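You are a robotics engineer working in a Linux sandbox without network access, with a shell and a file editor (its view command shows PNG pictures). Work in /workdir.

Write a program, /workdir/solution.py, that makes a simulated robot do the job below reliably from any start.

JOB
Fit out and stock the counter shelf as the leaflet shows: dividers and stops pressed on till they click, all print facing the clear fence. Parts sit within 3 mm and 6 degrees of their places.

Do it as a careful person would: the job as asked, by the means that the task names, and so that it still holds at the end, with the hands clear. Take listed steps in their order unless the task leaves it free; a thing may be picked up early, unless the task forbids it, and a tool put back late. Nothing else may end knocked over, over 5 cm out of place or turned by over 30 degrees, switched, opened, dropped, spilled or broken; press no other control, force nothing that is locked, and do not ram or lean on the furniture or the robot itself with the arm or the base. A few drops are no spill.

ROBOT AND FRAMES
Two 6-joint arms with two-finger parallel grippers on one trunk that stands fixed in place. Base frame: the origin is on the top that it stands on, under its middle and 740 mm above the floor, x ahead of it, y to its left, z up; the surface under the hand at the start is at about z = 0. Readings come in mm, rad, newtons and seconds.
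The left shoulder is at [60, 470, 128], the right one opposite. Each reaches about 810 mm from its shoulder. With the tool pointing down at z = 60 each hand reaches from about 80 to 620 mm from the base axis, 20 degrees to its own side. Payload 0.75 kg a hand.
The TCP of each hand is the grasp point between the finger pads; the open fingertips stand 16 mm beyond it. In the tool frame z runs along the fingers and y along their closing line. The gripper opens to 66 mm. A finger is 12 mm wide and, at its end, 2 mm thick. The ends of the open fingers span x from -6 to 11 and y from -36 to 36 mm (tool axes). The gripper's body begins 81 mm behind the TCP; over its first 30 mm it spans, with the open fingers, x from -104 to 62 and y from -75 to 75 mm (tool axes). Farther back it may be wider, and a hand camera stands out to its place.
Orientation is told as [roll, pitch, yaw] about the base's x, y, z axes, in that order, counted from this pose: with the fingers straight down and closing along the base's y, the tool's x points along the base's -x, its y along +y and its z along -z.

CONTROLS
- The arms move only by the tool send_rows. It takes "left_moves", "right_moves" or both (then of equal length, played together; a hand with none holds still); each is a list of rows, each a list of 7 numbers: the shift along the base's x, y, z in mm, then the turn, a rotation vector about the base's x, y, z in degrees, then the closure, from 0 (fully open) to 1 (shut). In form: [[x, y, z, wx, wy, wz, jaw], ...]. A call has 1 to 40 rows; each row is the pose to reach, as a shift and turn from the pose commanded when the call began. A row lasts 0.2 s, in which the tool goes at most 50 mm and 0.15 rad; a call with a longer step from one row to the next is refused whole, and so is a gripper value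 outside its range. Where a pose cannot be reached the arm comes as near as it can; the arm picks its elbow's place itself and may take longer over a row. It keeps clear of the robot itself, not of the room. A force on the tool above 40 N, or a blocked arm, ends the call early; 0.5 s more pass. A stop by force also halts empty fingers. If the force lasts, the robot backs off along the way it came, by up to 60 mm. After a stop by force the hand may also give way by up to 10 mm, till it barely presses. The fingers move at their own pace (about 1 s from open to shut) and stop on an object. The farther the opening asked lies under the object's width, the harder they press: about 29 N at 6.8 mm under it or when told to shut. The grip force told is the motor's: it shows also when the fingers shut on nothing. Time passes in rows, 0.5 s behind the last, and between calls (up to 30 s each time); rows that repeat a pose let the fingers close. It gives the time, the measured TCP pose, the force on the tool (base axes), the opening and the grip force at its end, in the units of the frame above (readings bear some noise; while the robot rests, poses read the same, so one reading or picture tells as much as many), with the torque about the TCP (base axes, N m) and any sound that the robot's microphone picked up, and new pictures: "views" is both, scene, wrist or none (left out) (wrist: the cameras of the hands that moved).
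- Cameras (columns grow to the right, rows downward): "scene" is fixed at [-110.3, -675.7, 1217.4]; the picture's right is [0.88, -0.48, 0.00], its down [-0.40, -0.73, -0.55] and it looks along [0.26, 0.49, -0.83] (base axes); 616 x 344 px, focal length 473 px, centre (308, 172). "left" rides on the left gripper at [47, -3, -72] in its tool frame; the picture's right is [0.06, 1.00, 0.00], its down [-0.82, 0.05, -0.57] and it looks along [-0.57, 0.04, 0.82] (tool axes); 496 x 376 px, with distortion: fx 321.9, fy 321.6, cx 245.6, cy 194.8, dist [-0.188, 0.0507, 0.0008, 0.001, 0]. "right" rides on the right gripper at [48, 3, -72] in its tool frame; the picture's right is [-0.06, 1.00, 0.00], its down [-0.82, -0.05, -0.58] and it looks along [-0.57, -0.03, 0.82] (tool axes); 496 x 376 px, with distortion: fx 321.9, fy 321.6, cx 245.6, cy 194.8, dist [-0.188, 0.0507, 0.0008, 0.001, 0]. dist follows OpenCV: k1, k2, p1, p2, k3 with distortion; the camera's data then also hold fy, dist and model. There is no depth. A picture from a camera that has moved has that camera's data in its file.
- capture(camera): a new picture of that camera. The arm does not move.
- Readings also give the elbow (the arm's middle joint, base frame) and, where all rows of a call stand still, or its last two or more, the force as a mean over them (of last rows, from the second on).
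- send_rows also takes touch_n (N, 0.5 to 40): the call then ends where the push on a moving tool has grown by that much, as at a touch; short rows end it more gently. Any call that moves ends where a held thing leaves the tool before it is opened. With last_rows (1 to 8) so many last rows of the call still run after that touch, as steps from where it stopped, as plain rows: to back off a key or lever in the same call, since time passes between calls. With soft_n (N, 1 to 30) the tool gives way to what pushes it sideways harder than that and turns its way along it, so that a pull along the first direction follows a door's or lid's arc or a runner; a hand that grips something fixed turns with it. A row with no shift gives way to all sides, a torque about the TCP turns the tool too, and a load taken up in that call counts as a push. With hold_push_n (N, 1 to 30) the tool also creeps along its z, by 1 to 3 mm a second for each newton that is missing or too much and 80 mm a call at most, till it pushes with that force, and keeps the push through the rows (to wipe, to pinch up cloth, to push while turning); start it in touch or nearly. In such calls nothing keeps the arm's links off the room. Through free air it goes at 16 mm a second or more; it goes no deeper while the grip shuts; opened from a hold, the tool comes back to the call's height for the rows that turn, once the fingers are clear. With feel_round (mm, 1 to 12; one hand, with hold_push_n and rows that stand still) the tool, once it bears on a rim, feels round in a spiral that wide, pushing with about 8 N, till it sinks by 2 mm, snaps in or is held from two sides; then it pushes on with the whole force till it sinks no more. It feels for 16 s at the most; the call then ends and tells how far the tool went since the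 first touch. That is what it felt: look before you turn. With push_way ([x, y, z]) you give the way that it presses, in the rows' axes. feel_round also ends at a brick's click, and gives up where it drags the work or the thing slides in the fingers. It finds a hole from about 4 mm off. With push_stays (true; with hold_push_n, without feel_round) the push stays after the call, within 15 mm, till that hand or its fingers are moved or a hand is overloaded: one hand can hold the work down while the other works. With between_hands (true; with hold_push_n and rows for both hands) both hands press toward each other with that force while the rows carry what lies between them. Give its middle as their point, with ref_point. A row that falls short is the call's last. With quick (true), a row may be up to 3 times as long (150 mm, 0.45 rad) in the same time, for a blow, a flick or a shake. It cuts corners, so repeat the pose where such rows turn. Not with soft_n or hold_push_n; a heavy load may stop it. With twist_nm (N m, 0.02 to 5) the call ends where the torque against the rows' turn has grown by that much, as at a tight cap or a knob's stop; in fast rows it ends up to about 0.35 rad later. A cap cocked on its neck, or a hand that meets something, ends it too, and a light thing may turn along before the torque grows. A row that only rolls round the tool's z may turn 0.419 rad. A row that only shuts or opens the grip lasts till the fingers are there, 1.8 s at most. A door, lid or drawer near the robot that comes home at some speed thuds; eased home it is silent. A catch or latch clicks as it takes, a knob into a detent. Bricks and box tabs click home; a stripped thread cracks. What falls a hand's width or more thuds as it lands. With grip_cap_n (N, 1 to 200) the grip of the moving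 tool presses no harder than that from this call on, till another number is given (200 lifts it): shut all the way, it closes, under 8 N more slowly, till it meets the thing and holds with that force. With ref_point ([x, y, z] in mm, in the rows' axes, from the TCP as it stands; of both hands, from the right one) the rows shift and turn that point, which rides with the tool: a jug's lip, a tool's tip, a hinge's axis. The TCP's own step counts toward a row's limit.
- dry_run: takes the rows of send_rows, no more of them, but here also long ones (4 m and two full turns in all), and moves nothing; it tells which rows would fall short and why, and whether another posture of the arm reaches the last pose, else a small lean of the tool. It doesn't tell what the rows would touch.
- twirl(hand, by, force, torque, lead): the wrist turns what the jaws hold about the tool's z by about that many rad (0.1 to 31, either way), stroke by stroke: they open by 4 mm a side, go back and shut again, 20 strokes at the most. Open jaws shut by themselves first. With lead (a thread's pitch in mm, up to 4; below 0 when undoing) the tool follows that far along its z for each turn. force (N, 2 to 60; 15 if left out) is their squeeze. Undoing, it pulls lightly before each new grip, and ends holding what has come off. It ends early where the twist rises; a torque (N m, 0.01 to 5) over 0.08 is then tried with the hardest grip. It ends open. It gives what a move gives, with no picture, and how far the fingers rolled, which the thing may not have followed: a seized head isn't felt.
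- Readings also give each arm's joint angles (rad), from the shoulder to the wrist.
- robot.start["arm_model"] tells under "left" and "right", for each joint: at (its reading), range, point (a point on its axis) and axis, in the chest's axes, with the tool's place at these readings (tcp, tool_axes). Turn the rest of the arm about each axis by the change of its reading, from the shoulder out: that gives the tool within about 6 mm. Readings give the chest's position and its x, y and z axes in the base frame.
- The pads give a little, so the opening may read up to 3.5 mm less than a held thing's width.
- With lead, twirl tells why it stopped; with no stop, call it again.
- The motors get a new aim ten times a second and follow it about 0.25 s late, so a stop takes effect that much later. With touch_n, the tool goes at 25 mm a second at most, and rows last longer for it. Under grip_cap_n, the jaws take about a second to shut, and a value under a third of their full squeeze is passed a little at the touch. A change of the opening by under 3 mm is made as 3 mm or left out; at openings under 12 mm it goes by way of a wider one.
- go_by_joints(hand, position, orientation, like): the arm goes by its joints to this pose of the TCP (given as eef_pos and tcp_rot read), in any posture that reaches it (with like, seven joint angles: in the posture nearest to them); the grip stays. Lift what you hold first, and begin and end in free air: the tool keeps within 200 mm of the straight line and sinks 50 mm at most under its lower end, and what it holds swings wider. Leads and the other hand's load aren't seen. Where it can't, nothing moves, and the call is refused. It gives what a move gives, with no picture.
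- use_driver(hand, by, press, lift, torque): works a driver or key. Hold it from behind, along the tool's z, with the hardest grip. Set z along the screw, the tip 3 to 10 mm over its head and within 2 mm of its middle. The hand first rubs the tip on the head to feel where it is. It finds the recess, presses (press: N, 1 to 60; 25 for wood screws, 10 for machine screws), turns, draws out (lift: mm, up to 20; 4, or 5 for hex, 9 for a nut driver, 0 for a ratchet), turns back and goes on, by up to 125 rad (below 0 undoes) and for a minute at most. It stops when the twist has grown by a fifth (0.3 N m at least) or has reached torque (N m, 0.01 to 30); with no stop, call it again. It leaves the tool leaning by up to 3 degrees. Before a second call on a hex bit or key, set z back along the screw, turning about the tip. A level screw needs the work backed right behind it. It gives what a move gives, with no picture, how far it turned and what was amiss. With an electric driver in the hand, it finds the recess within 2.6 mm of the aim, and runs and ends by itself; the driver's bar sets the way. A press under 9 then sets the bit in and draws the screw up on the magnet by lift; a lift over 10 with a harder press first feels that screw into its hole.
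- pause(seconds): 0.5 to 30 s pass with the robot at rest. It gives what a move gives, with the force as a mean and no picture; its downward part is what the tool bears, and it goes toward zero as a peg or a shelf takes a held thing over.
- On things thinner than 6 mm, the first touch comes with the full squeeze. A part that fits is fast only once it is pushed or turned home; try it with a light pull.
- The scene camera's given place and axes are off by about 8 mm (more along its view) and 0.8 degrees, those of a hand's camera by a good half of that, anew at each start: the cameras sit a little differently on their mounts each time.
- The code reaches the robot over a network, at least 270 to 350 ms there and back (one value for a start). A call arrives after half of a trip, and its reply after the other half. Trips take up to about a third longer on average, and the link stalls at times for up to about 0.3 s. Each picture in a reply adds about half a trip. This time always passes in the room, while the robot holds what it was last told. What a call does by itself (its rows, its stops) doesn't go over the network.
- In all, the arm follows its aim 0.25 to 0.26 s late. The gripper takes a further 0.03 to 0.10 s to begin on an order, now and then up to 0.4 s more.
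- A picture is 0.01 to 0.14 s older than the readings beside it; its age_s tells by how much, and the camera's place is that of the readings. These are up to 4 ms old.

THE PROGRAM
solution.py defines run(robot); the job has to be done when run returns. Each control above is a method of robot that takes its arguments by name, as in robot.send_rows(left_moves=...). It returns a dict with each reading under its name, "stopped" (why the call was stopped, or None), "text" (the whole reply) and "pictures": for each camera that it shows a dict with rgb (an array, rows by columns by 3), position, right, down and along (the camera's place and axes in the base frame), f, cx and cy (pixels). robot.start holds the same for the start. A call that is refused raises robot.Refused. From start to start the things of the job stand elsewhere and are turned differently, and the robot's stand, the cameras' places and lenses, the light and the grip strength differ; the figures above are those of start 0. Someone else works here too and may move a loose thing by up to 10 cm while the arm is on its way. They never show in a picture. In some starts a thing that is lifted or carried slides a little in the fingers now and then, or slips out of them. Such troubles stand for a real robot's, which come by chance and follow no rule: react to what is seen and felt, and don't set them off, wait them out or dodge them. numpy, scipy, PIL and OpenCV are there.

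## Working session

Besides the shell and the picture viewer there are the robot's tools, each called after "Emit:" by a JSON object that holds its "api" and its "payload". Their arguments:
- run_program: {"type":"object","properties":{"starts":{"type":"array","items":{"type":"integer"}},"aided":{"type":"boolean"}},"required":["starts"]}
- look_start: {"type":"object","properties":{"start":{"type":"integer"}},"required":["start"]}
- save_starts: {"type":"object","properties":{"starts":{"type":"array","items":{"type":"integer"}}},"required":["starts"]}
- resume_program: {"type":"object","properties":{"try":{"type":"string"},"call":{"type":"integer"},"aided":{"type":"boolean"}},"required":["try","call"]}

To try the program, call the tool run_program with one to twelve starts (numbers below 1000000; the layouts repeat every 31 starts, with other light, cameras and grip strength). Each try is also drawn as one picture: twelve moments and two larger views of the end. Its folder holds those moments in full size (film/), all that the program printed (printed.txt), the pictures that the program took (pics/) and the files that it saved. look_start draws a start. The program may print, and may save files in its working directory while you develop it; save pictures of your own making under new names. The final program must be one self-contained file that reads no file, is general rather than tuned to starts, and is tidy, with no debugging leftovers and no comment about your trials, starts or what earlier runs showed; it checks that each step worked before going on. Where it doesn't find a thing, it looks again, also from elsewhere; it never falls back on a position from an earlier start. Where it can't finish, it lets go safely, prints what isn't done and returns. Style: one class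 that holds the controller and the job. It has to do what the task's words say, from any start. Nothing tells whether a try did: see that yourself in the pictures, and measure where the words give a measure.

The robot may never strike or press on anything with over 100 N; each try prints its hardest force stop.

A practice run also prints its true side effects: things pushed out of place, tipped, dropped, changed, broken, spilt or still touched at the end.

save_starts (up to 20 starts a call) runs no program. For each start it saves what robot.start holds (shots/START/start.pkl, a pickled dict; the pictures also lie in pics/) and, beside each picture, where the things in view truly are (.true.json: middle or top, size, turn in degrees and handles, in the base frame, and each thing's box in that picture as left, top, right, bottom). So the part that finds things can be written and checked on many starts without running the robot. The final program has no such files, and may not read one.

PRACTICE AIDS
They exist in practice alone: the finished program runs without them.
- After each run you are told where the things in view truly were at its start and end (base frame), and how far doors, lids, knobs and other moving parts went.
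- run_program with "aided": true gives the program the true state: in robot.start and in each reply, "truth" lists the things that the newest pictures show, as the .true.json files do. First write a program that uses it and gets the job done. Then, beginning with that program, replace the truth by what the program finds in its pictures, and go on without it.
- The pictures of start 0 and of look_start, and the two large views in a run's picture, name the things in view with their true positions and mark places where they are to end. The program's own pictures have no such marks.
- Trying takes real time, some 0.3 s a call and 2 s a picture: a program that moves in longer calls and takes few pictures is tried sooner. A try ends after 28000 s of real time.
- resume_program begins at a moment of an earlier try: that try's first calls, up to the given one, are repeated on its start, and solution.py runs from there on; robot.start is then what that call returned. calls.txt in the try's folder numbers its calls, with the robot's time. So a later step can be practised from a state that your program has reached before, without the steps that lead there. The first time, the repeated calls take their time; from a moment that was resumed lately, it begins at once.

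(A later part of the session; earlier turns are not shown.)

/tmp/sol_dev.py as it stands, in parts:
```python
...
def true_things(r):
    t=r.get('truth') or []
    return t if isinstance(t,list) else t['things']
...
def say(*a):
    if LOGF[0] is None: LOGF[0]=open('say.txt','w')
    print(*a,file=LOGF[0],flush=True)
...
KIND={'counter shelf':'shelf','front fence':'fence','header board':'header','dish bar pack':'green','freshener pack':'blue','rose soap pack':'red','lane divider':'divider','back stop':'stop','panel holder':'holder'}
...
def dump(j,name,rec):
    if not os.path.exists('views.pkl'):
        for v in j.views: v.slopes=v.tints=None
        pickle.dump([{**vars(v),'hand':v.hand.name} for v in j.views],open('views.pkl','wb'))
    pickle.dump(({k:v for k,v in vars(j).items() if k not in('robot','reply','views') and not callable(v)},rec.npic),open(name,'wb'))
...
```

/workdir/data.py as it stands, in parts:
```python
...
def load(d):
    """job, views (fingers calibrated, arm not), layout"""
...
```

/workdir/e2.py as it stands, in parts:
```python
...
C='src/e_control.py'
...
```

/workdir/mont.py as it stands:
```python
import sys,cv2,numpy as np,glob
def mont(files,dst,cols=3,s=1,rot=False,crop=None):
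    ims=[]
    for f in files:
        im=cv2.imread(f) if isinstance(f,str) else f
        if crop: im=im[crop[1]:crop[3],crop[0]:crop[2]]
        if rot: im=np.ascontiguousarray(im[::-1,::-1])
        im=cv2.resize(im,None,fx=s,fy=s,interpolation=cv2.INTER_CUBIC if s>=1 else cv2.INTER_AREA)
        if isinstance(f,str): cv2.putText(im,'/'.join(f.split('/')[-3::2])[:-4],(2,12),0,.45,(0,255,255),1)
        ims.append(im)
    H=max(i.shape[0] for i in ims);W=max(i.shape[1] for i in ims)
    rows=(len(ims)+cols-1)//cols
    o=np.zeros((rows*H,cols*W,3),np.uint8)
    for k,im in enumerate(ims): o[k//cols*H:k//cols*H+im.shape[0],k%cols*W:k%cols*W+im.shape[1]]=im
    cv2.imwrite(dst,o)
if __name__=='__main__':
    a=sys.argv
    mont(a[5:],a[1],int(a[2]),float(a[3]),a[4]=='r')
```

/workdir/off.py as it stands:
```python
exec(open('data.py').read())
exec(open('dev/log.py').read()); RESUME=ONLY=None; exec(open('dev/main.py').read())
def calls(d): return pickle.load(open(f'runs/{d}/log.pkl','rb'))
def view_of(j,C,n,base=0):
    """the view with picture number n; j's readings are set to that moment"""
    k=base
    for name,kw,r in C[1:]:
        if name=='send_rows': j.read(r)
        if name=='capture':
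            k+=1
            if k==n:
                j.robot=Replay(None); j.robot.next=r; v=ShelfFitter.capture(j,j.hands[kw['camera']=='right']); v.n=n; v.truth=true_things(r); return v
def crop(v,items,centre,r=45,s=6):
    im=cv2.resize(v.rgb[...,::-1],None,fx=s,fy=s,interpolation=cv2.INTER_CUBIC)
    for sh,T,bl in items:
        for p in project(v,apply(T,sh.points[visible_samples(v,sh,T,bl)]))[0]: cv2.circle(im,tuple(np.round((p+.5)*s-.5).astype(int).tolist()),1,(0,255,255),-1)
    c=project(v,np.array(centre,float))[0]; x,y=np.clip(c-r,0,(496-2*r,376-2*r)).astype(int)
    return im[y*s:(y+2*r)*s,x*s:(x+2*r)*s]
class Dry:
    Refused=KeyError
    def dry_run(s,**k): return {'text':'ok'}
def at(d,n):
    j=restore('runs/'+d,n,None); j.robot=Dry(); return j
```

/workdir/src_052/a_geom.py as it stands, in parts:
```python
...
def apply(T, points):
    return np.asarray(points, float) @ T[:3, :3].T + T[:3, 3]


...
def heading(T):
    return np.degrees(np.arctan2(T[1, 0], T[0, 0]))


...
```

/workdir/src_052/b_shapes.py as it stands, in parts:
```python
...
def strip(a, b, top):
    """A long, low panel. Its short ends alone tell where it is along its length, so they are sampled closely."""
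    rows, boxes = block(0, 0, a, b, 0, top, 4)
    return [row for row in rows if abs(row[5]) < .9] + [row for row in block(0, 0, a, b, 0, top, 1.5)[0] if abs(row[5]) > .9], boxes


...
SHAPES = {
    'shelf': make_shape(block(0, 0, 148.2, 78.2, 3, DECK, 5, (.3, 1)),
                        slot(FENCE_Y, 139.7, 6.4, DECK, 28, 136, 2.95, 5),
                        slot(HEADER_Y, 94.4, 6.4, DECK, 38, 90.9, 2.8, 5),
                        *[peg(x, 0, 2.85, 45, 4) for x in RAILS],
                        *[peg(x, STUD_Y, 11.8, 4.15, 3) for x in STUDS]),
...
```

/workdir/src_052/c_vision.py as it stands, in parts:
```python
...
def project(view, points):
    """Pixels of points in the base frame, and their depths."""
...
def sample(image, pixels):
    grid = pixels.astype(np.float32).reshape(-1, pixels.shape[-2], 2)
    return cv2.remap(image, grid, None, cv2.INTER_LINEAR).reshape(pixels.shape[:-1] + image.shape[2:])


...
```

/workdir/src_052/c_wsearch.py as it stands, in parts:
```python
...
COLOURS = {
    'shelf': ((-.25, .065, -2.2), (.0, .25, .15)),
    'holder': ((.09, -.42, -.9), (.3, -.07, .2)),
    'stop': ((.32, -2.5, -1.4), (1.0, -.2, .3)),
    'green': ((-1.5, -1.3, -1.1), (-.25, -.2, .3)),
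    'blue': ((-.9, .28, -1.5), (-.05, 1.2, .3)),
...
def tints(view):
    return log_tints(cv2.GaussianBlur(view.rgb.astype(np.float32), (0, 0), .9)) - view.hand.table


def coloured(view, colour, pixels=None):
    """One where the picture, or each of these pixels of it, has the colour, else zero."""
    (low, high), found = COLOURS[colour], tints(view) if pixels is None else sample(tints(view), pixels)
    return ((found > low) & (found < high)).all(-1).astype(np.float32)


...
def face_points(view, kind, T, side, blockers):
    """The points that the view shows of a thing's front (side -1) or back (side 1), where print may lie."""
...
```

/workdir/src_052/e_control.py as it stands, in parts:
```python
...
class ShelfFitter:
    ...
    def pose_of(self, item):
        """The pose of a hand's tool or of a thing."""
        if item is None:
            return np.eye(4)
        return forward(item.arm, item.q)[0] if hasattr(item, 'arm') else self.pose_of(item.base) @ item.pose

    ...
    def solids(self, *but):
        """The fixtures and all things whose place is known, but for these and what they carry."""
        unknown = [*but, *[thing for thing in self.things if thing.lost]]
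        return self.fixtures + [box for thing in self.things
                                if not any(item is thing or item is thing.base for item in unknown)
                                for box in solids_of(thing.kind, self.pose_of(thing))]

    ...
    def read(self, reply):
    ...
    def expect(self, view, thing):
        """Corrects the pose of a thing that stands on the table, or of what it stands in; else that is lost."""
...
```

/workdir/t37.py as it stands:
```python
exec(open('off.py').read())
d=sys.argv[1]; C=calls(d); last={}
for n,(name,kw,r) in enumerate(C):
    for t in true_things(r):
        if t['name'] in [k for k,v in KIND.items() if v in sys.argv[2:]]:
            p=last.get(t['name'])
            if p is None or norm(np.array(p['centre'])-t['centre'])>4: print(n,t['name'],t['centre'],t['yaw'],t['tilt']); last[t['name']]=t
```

```bash
cd /workdir; cat dev/log.py; cat dev/main.py; cat data.py; grep -n -i "print" runs/053_start130/say.txt | head -30
```

```text
import pickle, time
np.set_printoptions(precision=1,suppress=True,linewidth=200)
class Rec:
    """records all calls and replies"""
    def __init__(s,robot):
        s.r=robot; s.start=robot.start; s.Refused=robot.Refused; s.calls=[('start',{},robot.start)]; s.truth={}; s.npic=0
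    def __getattr__(s,name):
        f=getattr(s.r,name)
        def g(**kw):
            r=f(**kw); s.calls.append((name,kw,r)); s.npic+=len(r.get('pictures') or {}); return r
        return g
    def save(s): pickle.dump(s.calls,open('log.pkl','wb'))
def true_things(r):
    t=r.get('truth') or []
    return t if isinstance(t,list) else t['things']
LOGF=[None]
def say(*a):
    if LOGF[0] is None: LOGF[0]=open('say.txt','w')
    print(*a,file=LOGF[0],flush=True)
def save_state(j,name='state.pkl'):
    for v in j.views: v.slopes=v.tints=None
    pickle.dump({k:v for k,v in vars(j).items() if k not in('robot','reply')},open(name,'wb'))
def load_state(path,robot):
    j=ShelfFitter.__new__(ShelfFitter); vars(j).update(pickle.load(open(path,'rb'))); j.robot=robot; j.read(robot.start); return j
KIND={'counter shelf':'shelf','front fence':'fence','header board':'header','dish bar pack':'green','freshener pack':'blue','rose soap pack':'red','lane divider':'divider','back stop':'stop','panel holder':'holder'}
def true_pose(t):
    k=KIND.get(t['name']); c=t['centre']
    if k=='stop': return shift(*c)@about('z',t['yaw'])@about('x',t['tilt'])@shift(z=-21)
    return shift(c[0],c[1],t['foot_top_z'][0])@about('z',t['yaw']+(90 if k=='divider' else 0))
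def layout(C):
    out=[]
    for n,k,r in C:
        for t in true_things(r):
            if not any(o['name']==t['name'] and norm(np.array(o['centre'])-t['centre'])<5 for o in out): out.append(t)
    return out
def shot(view,name): cv2.imwrite(name+'.png',view.rgb[...,::-1])
import traceback, os, functools
def fmt(a):
    if isinstance(a,Record):
        if hasattr(a,'arm'): return a.name
        if hasattr(a,'kind'): return a.kind
        if hasattr(a,'rgb'): return f'view{getattr(a,"n","")}'
        if hasattr(a,'tips'): return f'g(x{a.tips[0]:.0f} c{a.cost:.1f})'
        if hasattr(a,'first'): return f'way({a.cost:.1f} '+' > '.join(h.hand.name+fmt(h.grasp) for h in (a.first,a.last) if h)+(' meet' if a.last and a.last.hand is not a.first.hand else '')+(' spot'+fmt(a.spot) if a.spot is not None else '')+')'
        return '?'
    if isinstance(a,np.ndarray): return str(a[:3,3].round().astype(int)) if a.shape==(4,4) else ''
    if callable(a) or isinstance(a,(list,tuple)): return ''
    return str(a)
def instrument(j,rec,stop_at=None):
    depth=[0]; t0=time.time()
    def truth_of(th):
        T=true_things(rec.calls[-1][2]); S=[t for t in T if t['name']=='counter shelf']; P=[t for t in T if KIND.get(t['name'])==th.kind]
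        if not S or not P: return ''
        c=apply(j.pose_of(th),SHAPES[th.kind].middle); t=min(P,key=lambda t:norm(c-t['centre']))
        return f'true {apply(inverse(true_pose(S[0])),t["centre"])} yaw {(t["yaw"]-S[0]["yaw"]+180)%360-180:.0f} tilt {t.get("tilt")}'
    def wrap(name,before=True):
        f=getattr(j,name)
        def g(*a,**k):
            if before: say('  '*depth[0]+f'{name}('+' '.join(map(fmt,a))+f') #{len(rec.calls)-1+rec.base} t{j.reply["t"]:.0f} r{time.time()-t0:.0f}')
            depth[0]+=1
            try: r=f(*a,**k)
            except RuntimeError as e:
                if not hasattr(e,'told'): e.told=1; say('  '*depth[0]+'TROUBLE',e)
                raise
            finally: depth[0]-=1
            x=''
            if name=='register': x=f' {last[0].score:.2f}/{last[0].count}'
            if name=='sits_right': x=f' {(inverse(j.shelf.pose)@j.pose_of(a[0])-a[1])[:3,3]} '+truth_of(a[0])
            if not before or (r is not None): say('  '*depth[0]+f'{name}('+('' if before else ' '.join(map(fmt,a)))+') -> '+fmt(r)+x)
            return r
        setattr(j,name,g)
    for n in ('survey','pick_up','hand_over','set_down','slide_shelf','insert','recover','search_again','read_print','review','put_down'): wrap(n)
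    for n in ('plan','enter','push_home','sits_right','register'): wrap(n,False)
    cap=j.capture
    def capture(hand):
        v=cap(hand); v.n=rec.npic; v.truth=true_things(rec.calls[-1][2]); return v
    j.capture=capture
    last=[None]; bf=best_fit
    allf=[]
    def best_fit_(*a,**k): last[0]=bf(*a,**k); allf.append(last[0]); return last[0]
    globals()['best_fit']=best_fit_
    rf=j.refit
    def refit(views,thing,spread,tries=8):
        view=views[0]; T=j.pose_of(thing); shape=j.shape_of(thing); bl=j.solids(thing); del allf[:]; r=rf(views,thing,spread,tries); f=max(allf,key=lambda f:f.score); alt=' alt'+str([round(float(x.score),2) for x in allf]) if allf[1:] else ''; d=difference(f.pose@shift(*shape.middle),T@shift(*shape.middle))
        if VERBOSE or not r: say('  '*depth[0]+f'refit {thing.kind} v{view.n}{view.hand.name[0]} {f.score:.2f}/{f.count}',d[:3],np.degrees(d[3:]),alt+('' if r else 'FAILED'))
        im=view.__dict__.setdefault('im',view.rgb[...,::-1].copy())
        for p in project(view,apply(f.pose,shape.points[visible_samples(view,shape,f.pose,bl)]))[0]: cv2.circle(im,tuple(np.round(p).astype(int).tolist()),0,(0,255,255) if r else (0,0,255),-1)
        cv2.imwrite(f'v{view.n}.jpg',im,[1,92]); return r
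    j.refit=refit
    snd=j.send
    def send(hand,aims,**o):
        r=snd(hand,aims,**o); x=j.reply
        if not r or x.get('heard'): say('  '*depth[0]+'send',hand.name,r,x['stopped'],x.get('heard'),hand.force,'OOR' if 'out of reach' in x['text'] else '',f'#{len(rec.calls)-1+rec.base}')
        return r
    j.send=send
    ms=j.measure
    def measure(hand,w):
        dump(j,f'm{rec.npic+1}.pkl',rec) if KEEP else 0
        ms(hand,w); th=hand.held; rel=inverse(j.shelf.pose)@j.pose_of(th); s=''
        s=truth_of(th)
        W=w; w=W[-1] if W else None
        for w in W:
            im=w.rgb[...,::-1].copy()
            for it in (th,j.shelf):
                sh=j.shape_of(it); Tt=j.pose_of(it)
                for p in project(w,apply(Tt,sh.points[visible_samples(w,sh,Tt,j.solids(it))]))[0]: cv2.circle(im,tuple(np.round(p).astype(int).tolist()),0,(0,255,255),-1)
            cv2.imwrite(f'v{w.n}.jpg',im,[1,92])
        say('  '*depth[0]+'measure',fmt(w) if w else None,apply(rel,SHAPES[th.kind].middle),np.degrees(turn_vector(rel)),s)
    j.measure=measure
    lp=j.look_at_panel
    def look_at_panel(hand):
        lp(hand); th=hand.held
        if th.kind in PANELS: rel=inverse(j.shelf.pose)@j.pose_of(th); say('  '*depth[0]+'panel',apply(rel,SHAPES[th.kind].middle),f'tilt {np.degrees(np.arccos(rel[2,2])):.1f}',truth_of(th))
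    j.look_at_panel=look_at_panel
    for n in ('glide','press','settle'):
        def mk(n):
            f=getattr(j,n)
            def g(hand,*a,**k):
                n0=len(rec.calls); r=f(hand,*a,**k)
                if hand.held and VERBOSE:
                    rel=inverse(j.shelf.pose)@j.pose_of(hand.held); seat=min(PLACES[hand.held.kind],key=lambda s:abs(s[0,3]-rel[0,3])); d=rel[:3,3]-seat[:3,3]
                    if norm(d)<32: say('  '*depth[0]+n,a[1:] if n=='press' else len(rec.calls)-n0,d,f'yaw {(heading(rel)-heading(seat)+90)%180-90:.2f} F',hand.force)
                return r
            setattr(j,n,g)
        mk(n)
    hn=hunt
    def hunt_(kind,shape,views,spot,known,solids):
        t1=time.time(); name=f'hunt{views[0].n}.pkl'
        pickle.dump((kind,shape,[Record(**{**vars(v),'slopes':None,'tints':None,'im':None,'hand':Record(table=v.hand.table)}) for v in views],spot,known,solids),open(name,'wb'))
        fits=hn(kind,shape,views,spot,known,solids)
        say('  '*depth[0]+'hunt',name,kind,spot,f'{time.time()-t1:.0f}s',[(apply(f.pose,SHAPES[kind].middle).round().tolist(),int(np.degrees(np.arccos(min(1,f.pose[2,2])))),round(f.score,2),f.count) for f in fits[:3]],'TRUE',[(t['centre'],t['tilt']) for t in views[-1].truth if KIND.get(t['name'])==kind and norm((t['centre']-spot)[:2])<220])
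        return fits
    globals()['hunt']=hunt_
    adv=j.advance
    def advance(kind):
        n=len(rec.calls)-1+rec.base; say(f'== {kind} #{n}'); dump(j,f'state{n}.pkl',rec); return adv(kind)
    j.advance=advance
VERBOSE=True; KEEP=True
def dump(j,name,rec):
    if not os.path.exists('views.pkl'):
        for v in j.views: v.slopes=v.tints=None
        pickle.dump([{**vars(v),'hand':v.hand.name} for v in j.views],open('views.pkl','wb'))
    pickle.dump(({k:v for k,v in vars(j).items() if k not in('robot','reply','views') and not callable(v)},rec.npic),open(name,'wb'))
def restore(d,n,robot):
    j=ShelfFitter.__new__(ShelfFitter); st,npic=pickle.load(open(f'{d}/state{n}.pkl','rb')); vars(j).update({'permitted':{},'attempt':None,'setbacks':[],'unslid':[],'popped':False,**st}); j.robot=robot
    for t in j.things: vars(t).setdefault('trail',[]); vars(t).setdefault('searches',0)
    j.views=[Record(**{**v,'hand':j.hands[v['hand']=='right']}) for v in pickle.load(open(f'{d}/views.pkl','rb'))]
    if robot is not None: robot.base=n; robot.npic=npic; j.read(robot.start)
    return j
def run(robot):
    rec=Rec(robot); rec.base=0
    try:
        if RESUME: j=restore('/workdir/runs/'+RESUME[0],RESUME[1],rec); j.survey=lambda:None
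        else: j=ShelfFitter(rec)
        instrument(j,rec)
        if ONLY: STEPS[:]=[s for s in STEPS if s[0] in ONLY]
        j.work()
        say('END',{k:len(j.free_seats(k)) for k in PLACES if j.free_seats(k)},len(rec.calls),rec.npic,j.reply['t'],__import__('resource').getrusage(0).ru_maxrss//1024,'MB')
    except Exception: say(traceback.format_exc()); print("CRASH")
    finally: rec.save()
import pickle,glob,os,numpy as np,build,time,sys
from mont import mont
exec(build.source())
np.set_printoptions(precision=1,suppress=True,linewidth=200)
KIND={'counter shelf':'shelf','front fence':'fence','header board':'header','dish bar pack':'green','freshener pack':'blue','rose soap pack':'red','lane divider':'divider','back stop':'stop','panel holder':'holder','counter shelf leaflet':'leaflet','offer sign leaflet':'leaflet'}
def true_things(r):
    t=r.get('truth') or []
    return t if isinstance(t,list) else t['things']
def true_pose(t):
    k=KIND.get(t['name']); c=t['centre']
    if k=='stop': return shift(*c)@about('z',t['yaw'])@about('x',t['tilt'])@shift(z=-21)
    return shift(c[0],c[1],t['foot_top_z'][0])@about('z',t['yaw']+(90 if k=='divider' else 0))
def layout(C):
    out=[]
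    for n,k,r in C:
        for t in true_things(r):
            if not any(o['name']==t['name'] and norm(np.array(o['centre'])-t['centre'])<5 for o in out): out.append(t)
    return out
class Replay:
    def __init__(s,start): s.start=start; s.next=None
    def capture(s,camera): return s.next
def load(d):
    """job, views (fingers calibrated, arm not), layout"""
    C=pickle.load(open(d+'/log.pkl','rb')); rp=Replay(C[0][2]); j=ShelfFitter(rp); V=[]; done=set()
    for n,k,r in C[1:]:
        if n=='send_rows': j.read(r)
        if n=='capture':
            h=j.hands[k['camera']]; rp.next=r
            if h.name not in done: done.add(h.name); assert j.find_fingers(h)
            else: V.append(j.capture(h))
    return j,V,layout(C)
def draw(im,view,kind,T,col=(0,255,255),s=1):
    sh=SHAPES[kind]; i=visible_samples(view,sh,T,[])
    for p in project(view,apply(T,sh.points[i]))[0]: cv2.circle(im,tuple(np.round((p+.5)*s-.5).astype(int).tolist()),0,col,-1)
    return im
def bgr(view,s=1): return cv2.resize(view.rgb[...,::-1],None,fx=s,fy=s,interpolation=cv2.INTER_CUBIC) if s!=1 else view.rgb[...,::-1].copy()
SURVEYS=sorted(glob.glob('runs/011_start*'))
def load_cal(d):
    j,V,L=load(d); E,Ts=pickle.load(open(d+'/cal.pkl','rb'))
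    for h,e in zip(j.hands.values(),E): h.errors=e; h.arm=corrected_arm(h,e)
    for v in V: v.pose=forward(v.hand.arm,v.q)[0]@v.hand.camera
    T=true_pose([t for t in L if t['name']=='counter shelf'][0]); G=Ts@inverse(T)
    return j,V,[Record(kind=KIND.get(t['name'],t['name']),pose=G@true_pose(t),t=t) for t in L],Ts
263:  read_print(green) #564 t1031 r756
295:  read_print(blue) #603 t1118 r822
314:  read_print(blue) #641 t1202 r924
319:    TROUBLE the print on the blue cannot be made out
322:  read_print(blue) #669 t1243 r949
357:  read_print(red) #735 t1367 r1016
404:  read_print(header) #814 t1503 r1077
```

```bash
cd /workdir; cat > pr1.py <<'E'
import sys,re
from off import *
out=[]
for d in sorted(glob.glob('runs/04[0-9]*')+glob.glob('runs/05*')):
    try: C=calls(d[5:])
    except Exception: continue
    if not true_things(C[0][2]) or not os.path.exists(d+'/say.txt'): continue
    L=open(d+'/say.txt').read().split('\n')
    if not L[0].startswith('survey'): continue
    st=None
    for i,l in enumerate(L):
        if m:=re.match(r'== (\w+) #(\d+)',l): st=int(m[2])
        if m:=re.match(r'\s*read_print\((\w+)\)',l):
            kind=m[1]; ns=[]
            for l2 in L[i+1:]:
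                if m2:=re.match(r'\s*refit (\w+) v(\d+)',l2):
                    if 'FAILED' not in l2 and int(m2[2]) not in ns: ns.append(int(m2[2]))
                elif 'send' in l2: pass
                else: break
            try: j=at(d[5:],st)
            except Exception as e: print(d,e); continue
            th=[t for t in j.things if t.kind==kind][0]; V=[]
            for n in ns:
                v=view_of(j,C,n)
                try: j.expect(v,th)
                except RuntimeError: break
                T=j.pose_of(th); tt=[t for t in v.truth if KIND.get(t['name'])==kind]
                if not tt: continue
                t=tt[0]; 
                front=np.sign(np.cos(np.radians(t['yaw'])-heading(T))) if (t['tilt'] or 0)<10 and T[2,2]>.9 else 0
                out.append(dict(run=d[5:],i=i,n=n,kind=kind,T=T,front=front,blockers=j.solids(th),view=Record(**{**vars(v),'slopes':None,'tints':None,'im':None,'truth':None,'hand':Record(table=v.hand.table)})))
    print(d,len(out),flush=True)
pickle.dump(out,open('prints.pkl','wb'))
E
timeout 570 python3 pr1.py | tail -3
```

```text
Traceback (most recent call last):
  File "/workdir/pr1.py", line 25, in <module>
    try: j.expect(v,th)
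         ~~~~~~~~^^^^^^
  File "<string>", line 1789, in expect
  File "<string>", line 1607, in refit
  File "<string>", line 1607, in <genexpr>
  File "<string>", line 595, in best_fit
  File "<string>", line 560, in fit_shape
  File "<string>", line 533, in edges_of
  File "<string>", line 476, in visible_samples
AttributeError: 'NoneType' object has no attribute 'pose'
```

```bash
cd /workdir; sed -i 's/                try: j.expect(v,th)/                if v is None: break\n                try: j.expect(v,th)/' pr1.py; timeout 570 python3 pr1.py | tail -3
```

```text
runs/053_start135 383
runs/053_start136 390
runs/053_start137 395
```

```bash
cd /workdir; cat > pr2.py <<'E'
from off import *
D=pickle.load(open('prints.pkl','rb'))
rows={}
tiles={}
for d in D:
    if d['front']==0: continue
    v=d['view']; kind=d['kind']; T=d['T']
    for side in (-1,1):
        P=face_points(v,kind,T,side,d['blockers'])
        if len(P)>15:
            t=sample(tints(v),project(v,P)[0]); isfront=(side==-1)==(d['front']>0)
            rows.setdefault((kind,isfront),[]).append((d['run'],d['n'],t))
            a,b,top=SHAPES[kind].high
            lo=top-60 if kind=='header' else 0
            xs,zs=np.meshgrid(np.linspace(-a,a,100)*-side,np.linspace(top,lo,60))
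            pts=apply(T,np.stack([xs,np.full_like(xs,side*b),zs],-1))
            tiles.setdefault((kind,isfront),[]).append(np.uint8(sample(v.rgb,project(v,pts)[0]))[...,::-1])
    v.tints=None
np.set_printoptions(precision=2)
ims=[]
for k in sorted(rows):
    R=rows[k]; A=np.vstack([r[2] for r in R])
    print(k,len(R),'pct',np.percentile(A,[5,25,50,75,95],axis=0).T.tolist().__repr__()[:0],*[np.percentile(A[:,c],[2,25,50,75,98]) for c in range(3)])
    old=np.array([(np.abs(r[2][:,:2]-(0,.02)).max(1)>.12).mean() for r in R]); print('   old',np.sort(old)[[0,1,2,-3,-2,-1]])
    t=tiles[k][:28]; t+=[np.zeros_like(t[0])]*(28-len(t)); ims+= [np.hstack(t[:14]),np.hstack(t[14:])]
cv2.imwrite('v/pr.png',np.vstack(ims))
pickle.dump(rows,open('prrows.pkl','wb'))
E
python3 pr2.py
```

```text
('blue', np.False_) 57 pct  [-0.53 -0.06 -0.    0.02  0.11] [-0.18  0.    0.02  0.29  0.96] [-1.47 -0.66 -0.33 -0.15  0.12]
   old [0.   0.   0.   0.88 0.88 0.92]
('blue', np.True_) 62 pct  [-0.56 -0.26 -0.02  0.01  0.05] [-0.05  0.01  0.09  0.66  0.97] [-1.53 -0.88 -0.39 -0.16  0.14]
   old [0.   0.   0.   0.83 0.85 1.  ]
('green', np.False_) 43 pct  [-1.07 -0.72 -0.08  0.01  0.05] [-1.14 -0.97 -0.57  0.    0.04] [-1.63 -1.15 -0.6  -0.24  0.09]
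   old [0. 0. 0. 1. 1. 1.]
('green', np.True_) 38 pct  [-1.08 -0.59 -0.01  0.01  0.05] [-1.15 -0.95 -0.16 -0.01  0.04] [-1.67 -1.04 -0.56 -0.31  0.02]
   old [0. 0. 0. 1. 1. 1.]
('header', np.False_) 28 pct  [-0.15 -0.02  0.01  0.01  0.02] [-2.17 -2.03 -1.76 -1.36 -0.65] [-2.05 -1.11 -0.83 -0.7  -0.54]
   old [1. 1. 1. 1. 1. 1.]
('header', np.True_) 46 pct  [-0.15 -0.02  0.01  0.01  0.02] [-2.19 -2.05 -1.77 -1.37 -0.71] [-1.98 -1.06 -0.8  -0.68 -0.49]
   old [1. 1. 1. 1. 1. 1.]
('red', np.False_) 45 pct  [-0.03  0.01  0.02  0.32  1.71] [-0.04 -0.    0.02  0.05  0.24] [-1.62 -0.68 -0.31 -0.13  0.08]
   old [0.   0.   0.   0.88 0.88 0.88]
('red', np.True_) 68 pct  [-0.02  0.01  0.08  1.08  1.7 ] [-0.04  0.01  0.04  0.09  0.23] [-1.63 -1.1  -0.4  -0.17  0.05]
   old [0.   0.   0.   0.92 0.92 0.92]
```

View /workdir/v/pr.png

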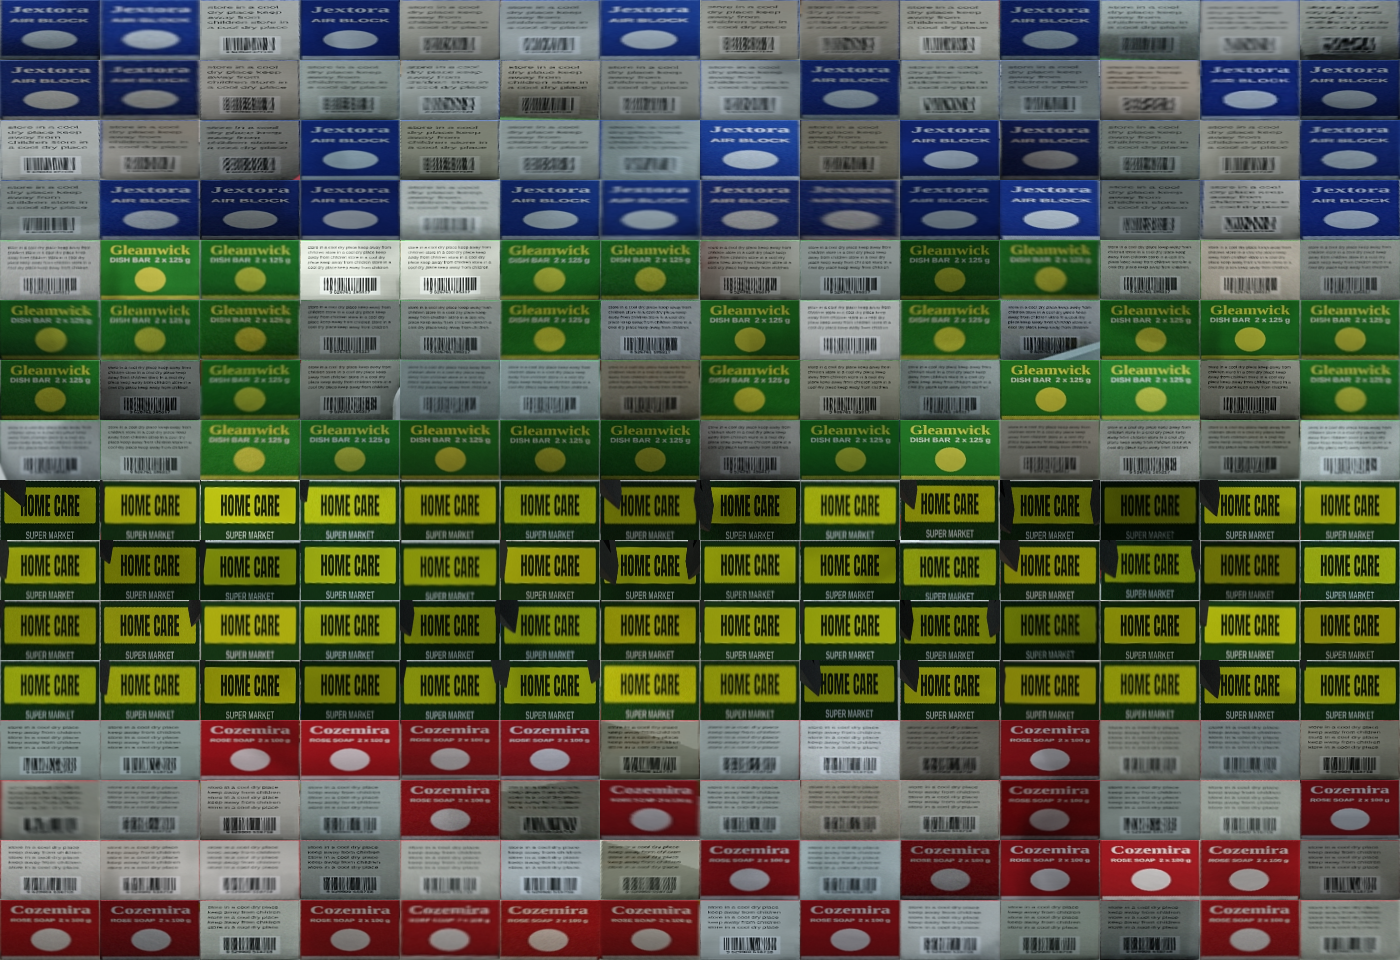

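```bash
cd /workdir; cat > pr3.py <<'E'
from off import *
D=pickle.load(open('prints.pkl','rb'))
np.set_printoptions(precision=2)
res={}
for d in D:
    v=d['view']; kind=d['kind']; T=d['T']
    for side in (-1,1):
        P=face_points(v,kind,T,side,d['blockers'])
        if len(P)>15:
            px=project(v,P)[0]; t=sample(tints(v),px)
            old=(np.abs(t[:,:2]-(0,.02)).max(1)>.12).mean()
            col='band' if kind=='header' else kind
            new=coloured(v,col,px).mean()
            lo,hi=COLOURS[col]
            new2=((t[:,:2]>lo[:2])&(t[:,:2]<hi[:2])).all(1).mean()
            res.setdefault(kind,[]).append((old,new,new2,len(P),d['run'],d['n']))
    v.tints=None
for k,R in res.items():
    print(k,len(R)); 
    for c in range(3): print('  ',np.histogram([r[c] for r in R],np.linspace(0,1,11))[0])
    for r in R:
        if abs(r[0]-r[2])>.25 or .1<r[2]<.6: print('     ',np.array(r[:3]),r[3:])
E
python3 pr3.py
```

```text
green 81
   [37  0  0  0  0  0  0  0  0 44]
   [42 12 17  6  0  2  2  0  0  0]
   [37  0  0  0  0  1 37  6  0  0]
      [1.   0.12 0.62] (60, '041_start14', 110)
      [1.   0.58 0.65] (60, '041_start17', 118)
      [1.   0.28 0.7 ] (60, '041_start19', 105)
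      [1.   0.32 0.68] (60, '044_start21', 115)
      [1.   0.25 0.62] (60, '044_start23', 103)
      [1.   0.2  0.67] (60, '044_start25', 131)
      [1.   0.17 0.63] (60, '045_start47', 111)
      [1.  0.1 0.7] (60, '045_start60', 137)
      [1.   0.22 0.65] (60, '045_start70', 127)
      [1.   0.33 0.72] (60, '046_start51', 112)
      [1.   0.63 0.65] (60, '046_start82', 114)
      [1.   0.33 0.67] (60, '046_start94', 156)
      [1.   0.18 0.65] (60, '046_start95', 114)
      [1.   0.22 0.63] (60, '046_start96', 108)
      [1.   0.53 0.62] (60, '047_start100', 110)
      [1.   0.2  0.65] (60, '047_start101', 131)
      [1.   0.12 0.63] (60, '047_start103', 105)
      [1.   0.28 0.72] (60, '047_start104', 122)
      [1.   0.2  0.68] (60, '047_start106', 104)
      [1.   0.13 0.65] (60, '047_start99', 110)
      [1.   0.13 0.63] (60, '048_start103', 105)
      [1.   0.03 0.67] (60, '048_start105', 118)
      [1.   0.05 0.67] (60, '048_start107', 119)
      [1.   0.12 0.65] (60, '048_start109', 129)
      [1.   0.28 0.73] (60, '048_start110', 112)
      [1.   0.2  0.72] (60, '048_start112', 104)
      [1.  0.7 0.7] (60, '048_start113', 112)
      [1.   0.3  0.68] (60, '048_start114', 115)
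      [1.   0.2  0.65] (60, '051_start118', 133)
      [1.   0.1  0.67] (60, '051_start122', 133)
      [1.   0.25 0.65] (60, '051_start123', 115)
      [1.   0.08 0.7 ] (60, '051_start123', 125)
      [1.   0.3  0.68] (60, '051_start125', 135)
      [1.   0.15 0.62] (60, '051_start126', 110)
      [1.   0.25 0.67] (60, '051_start127', 110)
      [1.   0.2  0.68] (60, '053_start122', 127)
      [1.   0.3  0.68] (60, '053_start125', 171)
      [1.   0.18 0.65] (60, '053_start130', 121)
      [1.   0.03 0.6 ] (60, '053_start131', 109)
      [1.   0.28 0.67] (60, '053_start132', 137)
      [1.   0.1  0.65] (60, '053_start134', 121)
      [1.   0.08 0.67] (60, '053_start136', 115)
      [1.   0.22 0.73] (60, '053_start137', 105)
red 117
   [62  1  0  0  0  0  0  0 50  4]
   [63  1  2  2  3  2 37  7  0  0]
   [63  0  0  0  0  0 44 10  0  0]
blue 123
   [62  1  0  0  0  0  0 12 46  2]
   [67  0  1  1  4  6 32 12  0  0]
   [67  0  0  0  0  5 38 13  0  0]
      [0.8  0.38 0.55] (60, '045_start47', 119)
      [0.8  0.53 0.57] (60, '047_start100', 119)
      [0.77 0.4  0.53] (60, '051_start117', 109)
      [0.92 0.   0.  ] (49, '053_start130', 141)
      [0.88 0.   0.  ] (60, '053_start130', 143)
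      [1. 0. 0.] (47, '053_start130', 145)
      [0.88 0.   0.  ] (60, '053_start130', 147)
header 74
   [ 0  0  0  0  0  0  0  0  0 74]
   [ 0  0  0  0  0  0  3 21 46  4]
   [ 0  0  0  0  0  0  0  0  9 65]
```

```bash
cd /workdir; grep -n "== fence" runs/053_start130/say.txt; sed -n 205,262p runs/053_start130/say.txt | cut -c1-170; python3 t37.py 053_start130 fence holder | head -40
```

```text
198:== fence #455
223:== fence #488
insert(right [  0 -64  18]) #467 t851 r560
  send right False stopped in row 14 (right hand): the held thing left the tool; the commanded pose is now the measured one None [0.2 0.2 1.7]  #468
  TROUBLE the right hand has not got through
recover() #468 t854 r562
  refit holder v99r 0.07/534 [ 4.2 -4.3  6. ] [0.4 0.3 5.2] FAILED
  search_again(holder) #471 t861 r566
    register(view100 shelf) -> False 0.04/820
    register(view101 shelf) -> False 0.00/0
    register(view102 shelf) -> False 0.02/8
    hunt hunt100.pkl holder [ 486.6 -205.5    0. ] 20s [([386.0, -43.0, 12.0], 0, np.float64(0.19), 692), ([405.0, -66.0, 13.0], 0, np.float64(0.11), 768), ([769.0, -147.
  search_again() -> False
  search_again(fence) #477 t877 r595
    register(view103 shelf) -> True 0.50/1399
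    register(view104 shelf) -> True 0.59/1340
    register(view105 shelf) -> True 0.60/1895
    hunt hunt103.pkl fence [228.2 -14.6   0. ] 38s [([271.0, -29.0, 77.0], 89, np.float64(0.58), 586), ([271.0, -29.0, 77.0], 90, np.float64(0.58), 586), ([271.0, -29.0, 
    refit fence v106r 0.70/250 [ 0.2  3.4 -1.5] [ 0.3 -0.3 -0.6] 
  search_again() -> True
== fence #488
plan(fence) -> way(10.0 rightg(x80 c2.0) > leftg(x0 c0.0) meet)
pick_up(right fence g(x80 c2.0)) #488 t927 r671
  refit fence v107r 0.92/69 [ 0.8 -3.7  0.1] [-0.8 -0.6  0.4] 
  refit fence v108r 0.94/70 [-0.  -0.3  0. ] [ 0.1 -0.2 -0.1] 
hand_over(right ?) #498 t947 r677
  refit fence v109r 0.81/59 [-0.   0.7 -0.7] [-0.2  0.6  0.6] 
  register(view110 shelf) -> True 0.79/753
  refit fence v110l 0.84/152 [ 3.3 -0.7  2.7] [ 0.6  0.  -0.1] 
  panel [-12.4   6.1 200.3] tilt 52.5 true [-12.6   3.1 201. ] yaw -66 tilt 53
  refit fence v111l 0.85/132 [-0.2 -1.4  0.7] [ 0.4  0.7 -0.5] 
  refit fence v112l 0.80/84 [ 0.9 -2.  -1.7] [-1.6  0.3 -1.7] 
insert(left [  0 -64  18]) #515 t984 r697
  refit shelf v113l 0.72/628 [ 0.6 -0.4 -0.6] [-0.1  0.3 -0.3] 
  refit fence v113l 0.67/80 [ 0.1 -0.1  0.3] [ 0.2 -0.2 -0.1] 
  measure None [  1.1 -64.3 100.8] [1.4 2.4 0.1] true [  2.1 -64.5 105. ] yaw 0 tilt 5
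  register(view114 shelf) -> True 0.72/1017
  refit fence v114r 0.71/227 [-0.5 -1.6  5.4] [ 2.8  0.9 -0.3] 
  panel [  2.3 -65.1 106.7] tilt 5.0 true [  1.3 -65.6 106. ] yaw 0 tilt 5
  glide 1 [-2.5 -1.9 19.3] yaw -0.29 F [ 1.8 -5.1 -0.6]
  refit shelf v116l 0.70/335 [ 0.4 -0.2 -0.5] [-0.  -0.1  0.1] 
  register(view115 shelf) -> True 0.75/1403
  refit fence v116l 0.65/267 [ 0.   0.  -1.5] [-0.8 -0.7  0.5] 
  measure view115 [ -3.  -66.4  53.6] [-0.4 -0.4  0.1] true [ -3.7 -66.4  54. ] yaw 0 tilt 1
    glide 1 [-2.2 -0.  12.9] yaw 0.24 F [ 0.3  3.5 -1.1]
    settle 8 [-0.3  0.  13.1] yaw 0.03 F [-1.   2.9 -1.3]
    glide 1 [ 1.1 -0.4  8.5] yaw 0.11 F [0.1 1.1 3.3]
    press (7, 0) [-0.5 -0.9  4.5] yaw -0.02 F [ 1.1 -1.7  2.4]
  enter(left [  0 -64  18] 0) -> True
    glide 1 [-0.4 -0.6 -0.4] yaw -0.03 F [-1.1  0.8  8.6]
    refit shelf v118l 0.66/275 [ 0.2  0.1 -0.1] [ 0. -0. -0.] 
    register(view117 shelf) -> True 0.77/1289
    refit fence v118l 0.66/171 [ 0.1  0.7 -0.1] [-0.6 -0.1  0.2] 
    measure view117 [ -1.  -64.8  34.5] [ 0.2 -0.4  0.2] true [  0.1 -64.8  35. ] yaw 0 tilt 1
  push_home(left [  0 -64  18] ) -> True
    register(view119 shelf) -> True 0.70/551
    register(view120 shelf) -> True 0.77/1271
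    refit fence v119l 0.68/224 [ 0.1  1.2 -0.4] [-0.3 -0.1  0.2] 
  sits_right(fence [  0 -64  18] ) -> True [-1.1 -0.1 -0.4] true [ -0.9 -64.9  35. ] yaw 0 tilt 0
== green #564
0 front fence [455.0, -212.0, 25.0] -95.0 0
0 panel holder [479.0, -214.0, 13.0] -95.0 0
458 front fence [454.0, -208.0, 25.0] -95.0 1
467 front fence [450.0, -209.0, 48.0] -95.0 10
467 panel holder [473.0, -213.0, 13.0] -95.0 0
468 front fence [267.0, -31.0, 75.0] -136.0 90
468 panel holder [360.0, -127.0, 13.0] -99.0 0
498 front fence [266.0, -32.0, 112.0] -136.0 90
499 front fence [266.0, 6.0, 203.0] -165.0 53
506 front fence [264.0, 5.0, 199.0] -165.0 53
516 front fence [196.0, 1.0, 105.0] -99.0 5
521 front fence [195.0, 6.0, 54.0] -99.0 1
525 front fence [197.0, 5.0, 48.0] -99.0 1
534 front fence [196.0, 2.0, 44.0] -99.0 1
535 front fence [196.0, 4.0, 40.0] -99.0 1
536 front fence [196.0, 4.0, 35.0] -99.0 1
```

```bash
cd /workdir; cat src/b_shapes.py | head -160
```

```text
# ---------------------------------------------------------------- shapes
# A shape holds its boxes and samples of its edges. Each sample is a row: point, tangent, the
# normals of its two faces, the way to its brighter side (zero if unknown) and a weight.

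UP = np.array([0, 0, 1.0])
NOWHERE = np.zeros(3)


def edge(a, b, normals, spacing, bright=NOWHERE, weight=1.0):
    a, b = np.array(a, float), np.array(b, float)
    count = max(1, round(norm(b - a) / spacing))
    return [np.r_[a + (b - a) * (k + .5) / count, (b - a) / norm(b - a), normals[0], normals[1], bright, weight]
            for k in range(count)]


def rectangle(x, y, a, b, z):
    return [(x - a, y - b, z), (x + a, y - b, z), (x + a, y + b, z), (x - a, y + b, z)]


def loft(rings, spacing, weights=1.0, lit=None):
    """Edges of the convex solid through rings of corners; lit is its 'cap' or 'band' if that is bright."""
    rings = np.array(rings, float)
    count, corners = rings.shape[:2]
    weights = np.broadcast_to(weights, count)

    def normal(*face):
        v = np.cross(face, np.roll(face, -1, 0)).sum(0)
        return v / norm(v) * np.sign(v @ (np.mean(face, 0) - rings.mean((0, 1))))

    faces = [[normal(*rings[0])] * corners]
    faces += [[normal(a[k - 1], a[k], b[k], b[k - 1]) for k in range(corners)] for a, b in zip(rings, rings[1:])]
    faces += [[normal(*rings[-1])] * corners]
    rows = []
    for r, k in itertools.product(range(count), range(corners)):
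        below, above, bright = faces[r][k], faces[r + 1][k], NOWHERE
        if lit == 'cap' and r == count - 1:
            bright = -below * (1, 1, 0)
        if lit == 'band' and max(below[2], above[2]) > .7:
            bright = -below if r == 0 else -above
        rows += edge(rings[r, k - 1], rings[r, k], (below, above), spacing, bright, weights[r])
        if r < count - 1:
            beside = faces[r + 1][(k + 1) % corners]
            if above @ beside < .5 and norm(rings[r + 1, k] - rings[r, k]) > 2.7:
                rows += edge(rings[r, k], rings[r + 1, k], (above, beside), spacing, NOWHERE, weights[r])
    return rows


def block(x, y, a, b, z0, z1, spacing, weights=1.0):
    rows = loft([rectangle(x, y, a, b, z0), rectangle(x, y, a, b, z1)], spacing, weights)
    return rows, [((x - a, y - b, z0), (x + a, y + b, z1))]


def strip(a, b, top):
    """A long, low panel. Its short ends alone tell where it is along its length, so they are sampled closely."""
    rows, boxes = block(0, 0, a, b, 0, top, 4)
    return [row for row in rows if abs(row[5]) < .9] + [row for row in block(0, 0, a, b, 0, top, 1.5)[0] if abs(row[5]) > .9], boxes


def slot(y, a, b, z0, z1, inner_a, inner_b, spacing):
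    rows, boxes = block(0, y, a, b, z0, z1, spacing, (.5, 1))
    rim = np.array(rectangle(0, y, inner_a, inner_b, z1))
    for k in range(4):
        rows += edge(rim[k - 1], rim[k], (UP, UP), spacing, np.cross(rim[k] - rim[k - 1], UP))
    return rows, boxes


def peg(x, y, a, b, spacing):
    rings = [rectangle(x, y, a, b, DECK), rectangle(x, y, a, b, PEG_TOP - 2.4),
             rectangle(x, y, a - .9, b - .9, PEG_TOP)]
    return loft(rings, spacing, (.4, .6, 1), 'cap'), [((x - a, y - b, DECK), (x + a, y + b, PEG_TOP - 2.4))]


def blade(a, z0, z1, radius, spacing, lit=None):
    """An upright plate, 3 mm thick, with rounded upper corners."""
    arc = [(a - radius * (1 - np.cos(t)), z1 - radius * (1 - np.sin(t))) for t in np.linspace(0, np.pi / 2, 5)]
    outline = [(-a, z0), (a, z0)] + arc + [(-x, z) for x, z in arc[::-1]]
    rows = loft([[(x, y, z) for x, z in outline] for y in (-1.5, 1.5)], spacing, 1.0, lit)
    return rows, [((-a, -1.5, z0), (a, 1.5, z1 - radius)), ((-a + .6 * radius, -1.5, z0), (a - .6 * radius, 1.5, z1))]


def shape_from(rows, solids):
    corners = np.vstack([apply(box, [(-1, -1, -1), (1, 1, 1)]) for box in solids] or [rows[:, :3]])
    return Record(rows=rows, points=rows[:, :3], tangents=rows[:, 3:6], normals=(rows[:, 6:9], rows[:, 9:12]),
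                  bright=rows[:, 12:15], weights=rows[:, 15], solids=np.array(solids), colour=None,
                  low=corners.min(0), high=corners.max(0), middle=(corners.min(0) + corners.max(0)) / 2)


def make_shape(*pieces):
    return shape_from(np.array([row for piece in pieces for row in piece[0]]),
                      [solid(np.eye(4), *box) for piece in pieces for box in piece[1]])


def joined(shape, part, T):
    """The shape with a part added at this pose."""
    vectors = part.rows[:, 3:15].reshape(-1, 4, 3) @ T[:3, :3].T
    rows = np.c_[apply(T, part.points), vectors.reshape(-1, 12), part.weights / 2]
    return shape_from(np.vstack([shape.rows, rows]), [*shape.solids, *T @ part.solids])


def finger_edges(opening):
    rows, back = [], (-UP, -UP)
    for side in (1, -1):
        far, near = np.array([[-1.9, side * (opening / 2 + .55), TIP[2]], [8.26, side * (opening / 2 + 1.5), TIP[2]]])
        outer, inner = np.array([5, side * 10.95, -25]), np.array([-12.55, side * 3.45, -35])
        rows += edge(near + .08 * outer, near + outer, back, 1.5, (1, 0, 0))
        rows += edge(far + .06 * inner, far + inner, back, 1.5, (0, -side, 0))
        rows += edge(far + (1.5, 0, 0), far + (9.5, 0, 0), back, 1.3, (0, -side, 0))
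    return make_shape((rows, []))


# The shelf's frame: x along it, y from the fence back to the header, z up from the table.
DECK, PEG_TOP = 18.0, 26.0
RAILS = (-133.0, -24.3, 44.3, 133.0)
STUDS, STUD_Y = (-78.6, 10.0, 88.7), .8
FENCE_Y, HEADER_Y, PACK_Y = -64.1, 66.4, -32.5
# The holder's frame: x along it, y from its fence to its header, z up from the table.
HOLDER_FLOOR, HOLDER_SLOTS = 8.0, 24.0
PACK_SIZES = {'green': (90, 45, 68), 'blue': (50, 45, 90), 'red': (70, 45, 75)}
PRINTED, CLICKING, PANELS = (*PACK_SIZES, 'header'), ('stop', 'divider'), ('fence', 'header')

SHAPES = {
    'shelf': make_shape(block(0, 0, 148.2, 78.2, 3, DECK, 5, (.3, 1)),
                        slot(FENCE_Y, 139.7, 6.4, DECK, 28, 136, 2.95, 5),
                        slot(HEADER_Y, 94.4, 6.4, DECK, 38, 90.9, 2.8, 5),
                        *[peg(x, 0, 2.85, 45, 4) for x in RAILS],
                        *[peg(x, STUD_Y, 11.8, 4.15, 3) for x in STUDS]),
    'holder': make_shape(block(0, 0, 144.8, 37.3, 0, HOLDER_FLOOR, 5, (.4, 1)),
                         block(0, -HOLDER_SLOTS, 140.5, 7, HOLDER_FLOOR, 24.4, 5),
                         block(0, HOLDER_SLOTS, 95.5, 7, HOLDER_FLOOR, 24.4, 5)),
    'stop': make_shape(block(0, 0, 16, 8.2, 0, 11, 2), blade(16, 11, 42, 8, 2)),
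    'divider': make_shape(block(0, 0, 48.9, 7, 0, 10.8, 3, .7), blade(54, 10.8, 55, 12.2, 3, 'band')),
    'fence': make_shape(strip(135, 1.9, 34)),
    'header': make_shape(block(0, 0, 90, 2, 0, 135, 4)),
    **{kind: make_shape(block(0, 0, a / 2 - .22, b / 2 - .22, 0, c - .3, 3, (.5, 1)))
       for kind, (a, b, c) in PACK_SIZES.items()},
}
# Other things' edges show through the clear fence and beside it, so its own are told by its colour.
SHAPES['fence'].colour = 'fence'


def solids_of(kind, T):
    return list(T @ SHAPES[kind].solids)


def lying(kind, axis='x', degrees=90):
    """The pose, over the origin, in which a part lies once it has tipped that far; a foot props its blade up."""
    _, foot, top = SHAPES[kind].high
    slant = np.degrees(np.arctan((foot - 1.5) / (top - 11))) * (kind in CLICKING)
    T = about(axis, degrees + slant) @ shift(*-SHAPES[kind].middle)
    return shift(z=-lowest(solids_of(kind, T))) @ T


# The poses that look different in which a thing can rest on the table; it stands in the first.
RESTS = {'shelf': [np.eye(4)], 'holder': [np.eye(4)],
         **{kind: [np.eye(4), lying(kind)] for kind in (*CLICKING, *PANELS)},
         **{kind: [np.eye(4), lying(kind), lying(kind, 'y')] for kind in PACK_SIZES}}
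```

```bash
cd /workdir; cat > fs1.py <<'E'
import re
from off import *
out=[]
for d in sorted(glob.glob('runs/04[0-9]*')+glob.glob('runs/05*')):
    try: C=calls(d[5:])
    except Exception: continue
    if not true_things(C[0][2]) or not os.path.exists(d+'/say.txt'): continue
    L=open(d+'/say.txt').read().split('\n')
    if not L[0].startswith('survey'): continue
    for i,l in enumerate(L):
        if m:=re.match(r'pick_up\((\w+) (fence|header) g\(x(-?\d+) c([\d.]+)\)\) #(\d+)',l):
            nx=next((re.match(r'(\w+)\(.*#(\d+)',x) for x in L[i+1:] if re.match(r'(\w+)\(.*#(\d+)',x)),None)
            if not nx or nx[1] not in('insert','hand_over','set_down'): continue
            n=int(nx[2]); name='front fence' if m[2]=='fence' else 'header board'
            def tr(n):
                for k in range(n,0,-1):
                    t=[t for t in true_things(C[k][2]) if t['name']==name]
                    if t: return t[0]
            a,b=tr(n-3),tr(n)
            pan=next((x for x in L[i+1:i+25] if x.strip().startswith('panel')),'')
            out.append((m[2],abs(int(m[3])),d[5:],nx[1],a['centre'][2],b['centre'][2],a['tilt'],b['tilt'],C[n][2][m[1]+'_eef_pos'][2]-C[n-1][2][m[1]+'_eef_pos'][2],round(C[n][2][m[1]+'_grip_force']),pan[-9:]))
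for o in sorted(out): print(*[round(x,1) if isinstance(x,float) else x for x in o])
E
python3 fs1.py | grep ^fence
```

```text
Traceback (most recent call last):
  File "/workdir/fs1.py", line 19, in <module>
    a,b=tr(n-3),tr(n)
        ~~^^^^^
  File "/workdir/fs1.py", line 17, in tr
    t=[t for t in true_things(C[k][2]) if t['name']==name]
                              ~^^^
IndexError: list index out of range
```

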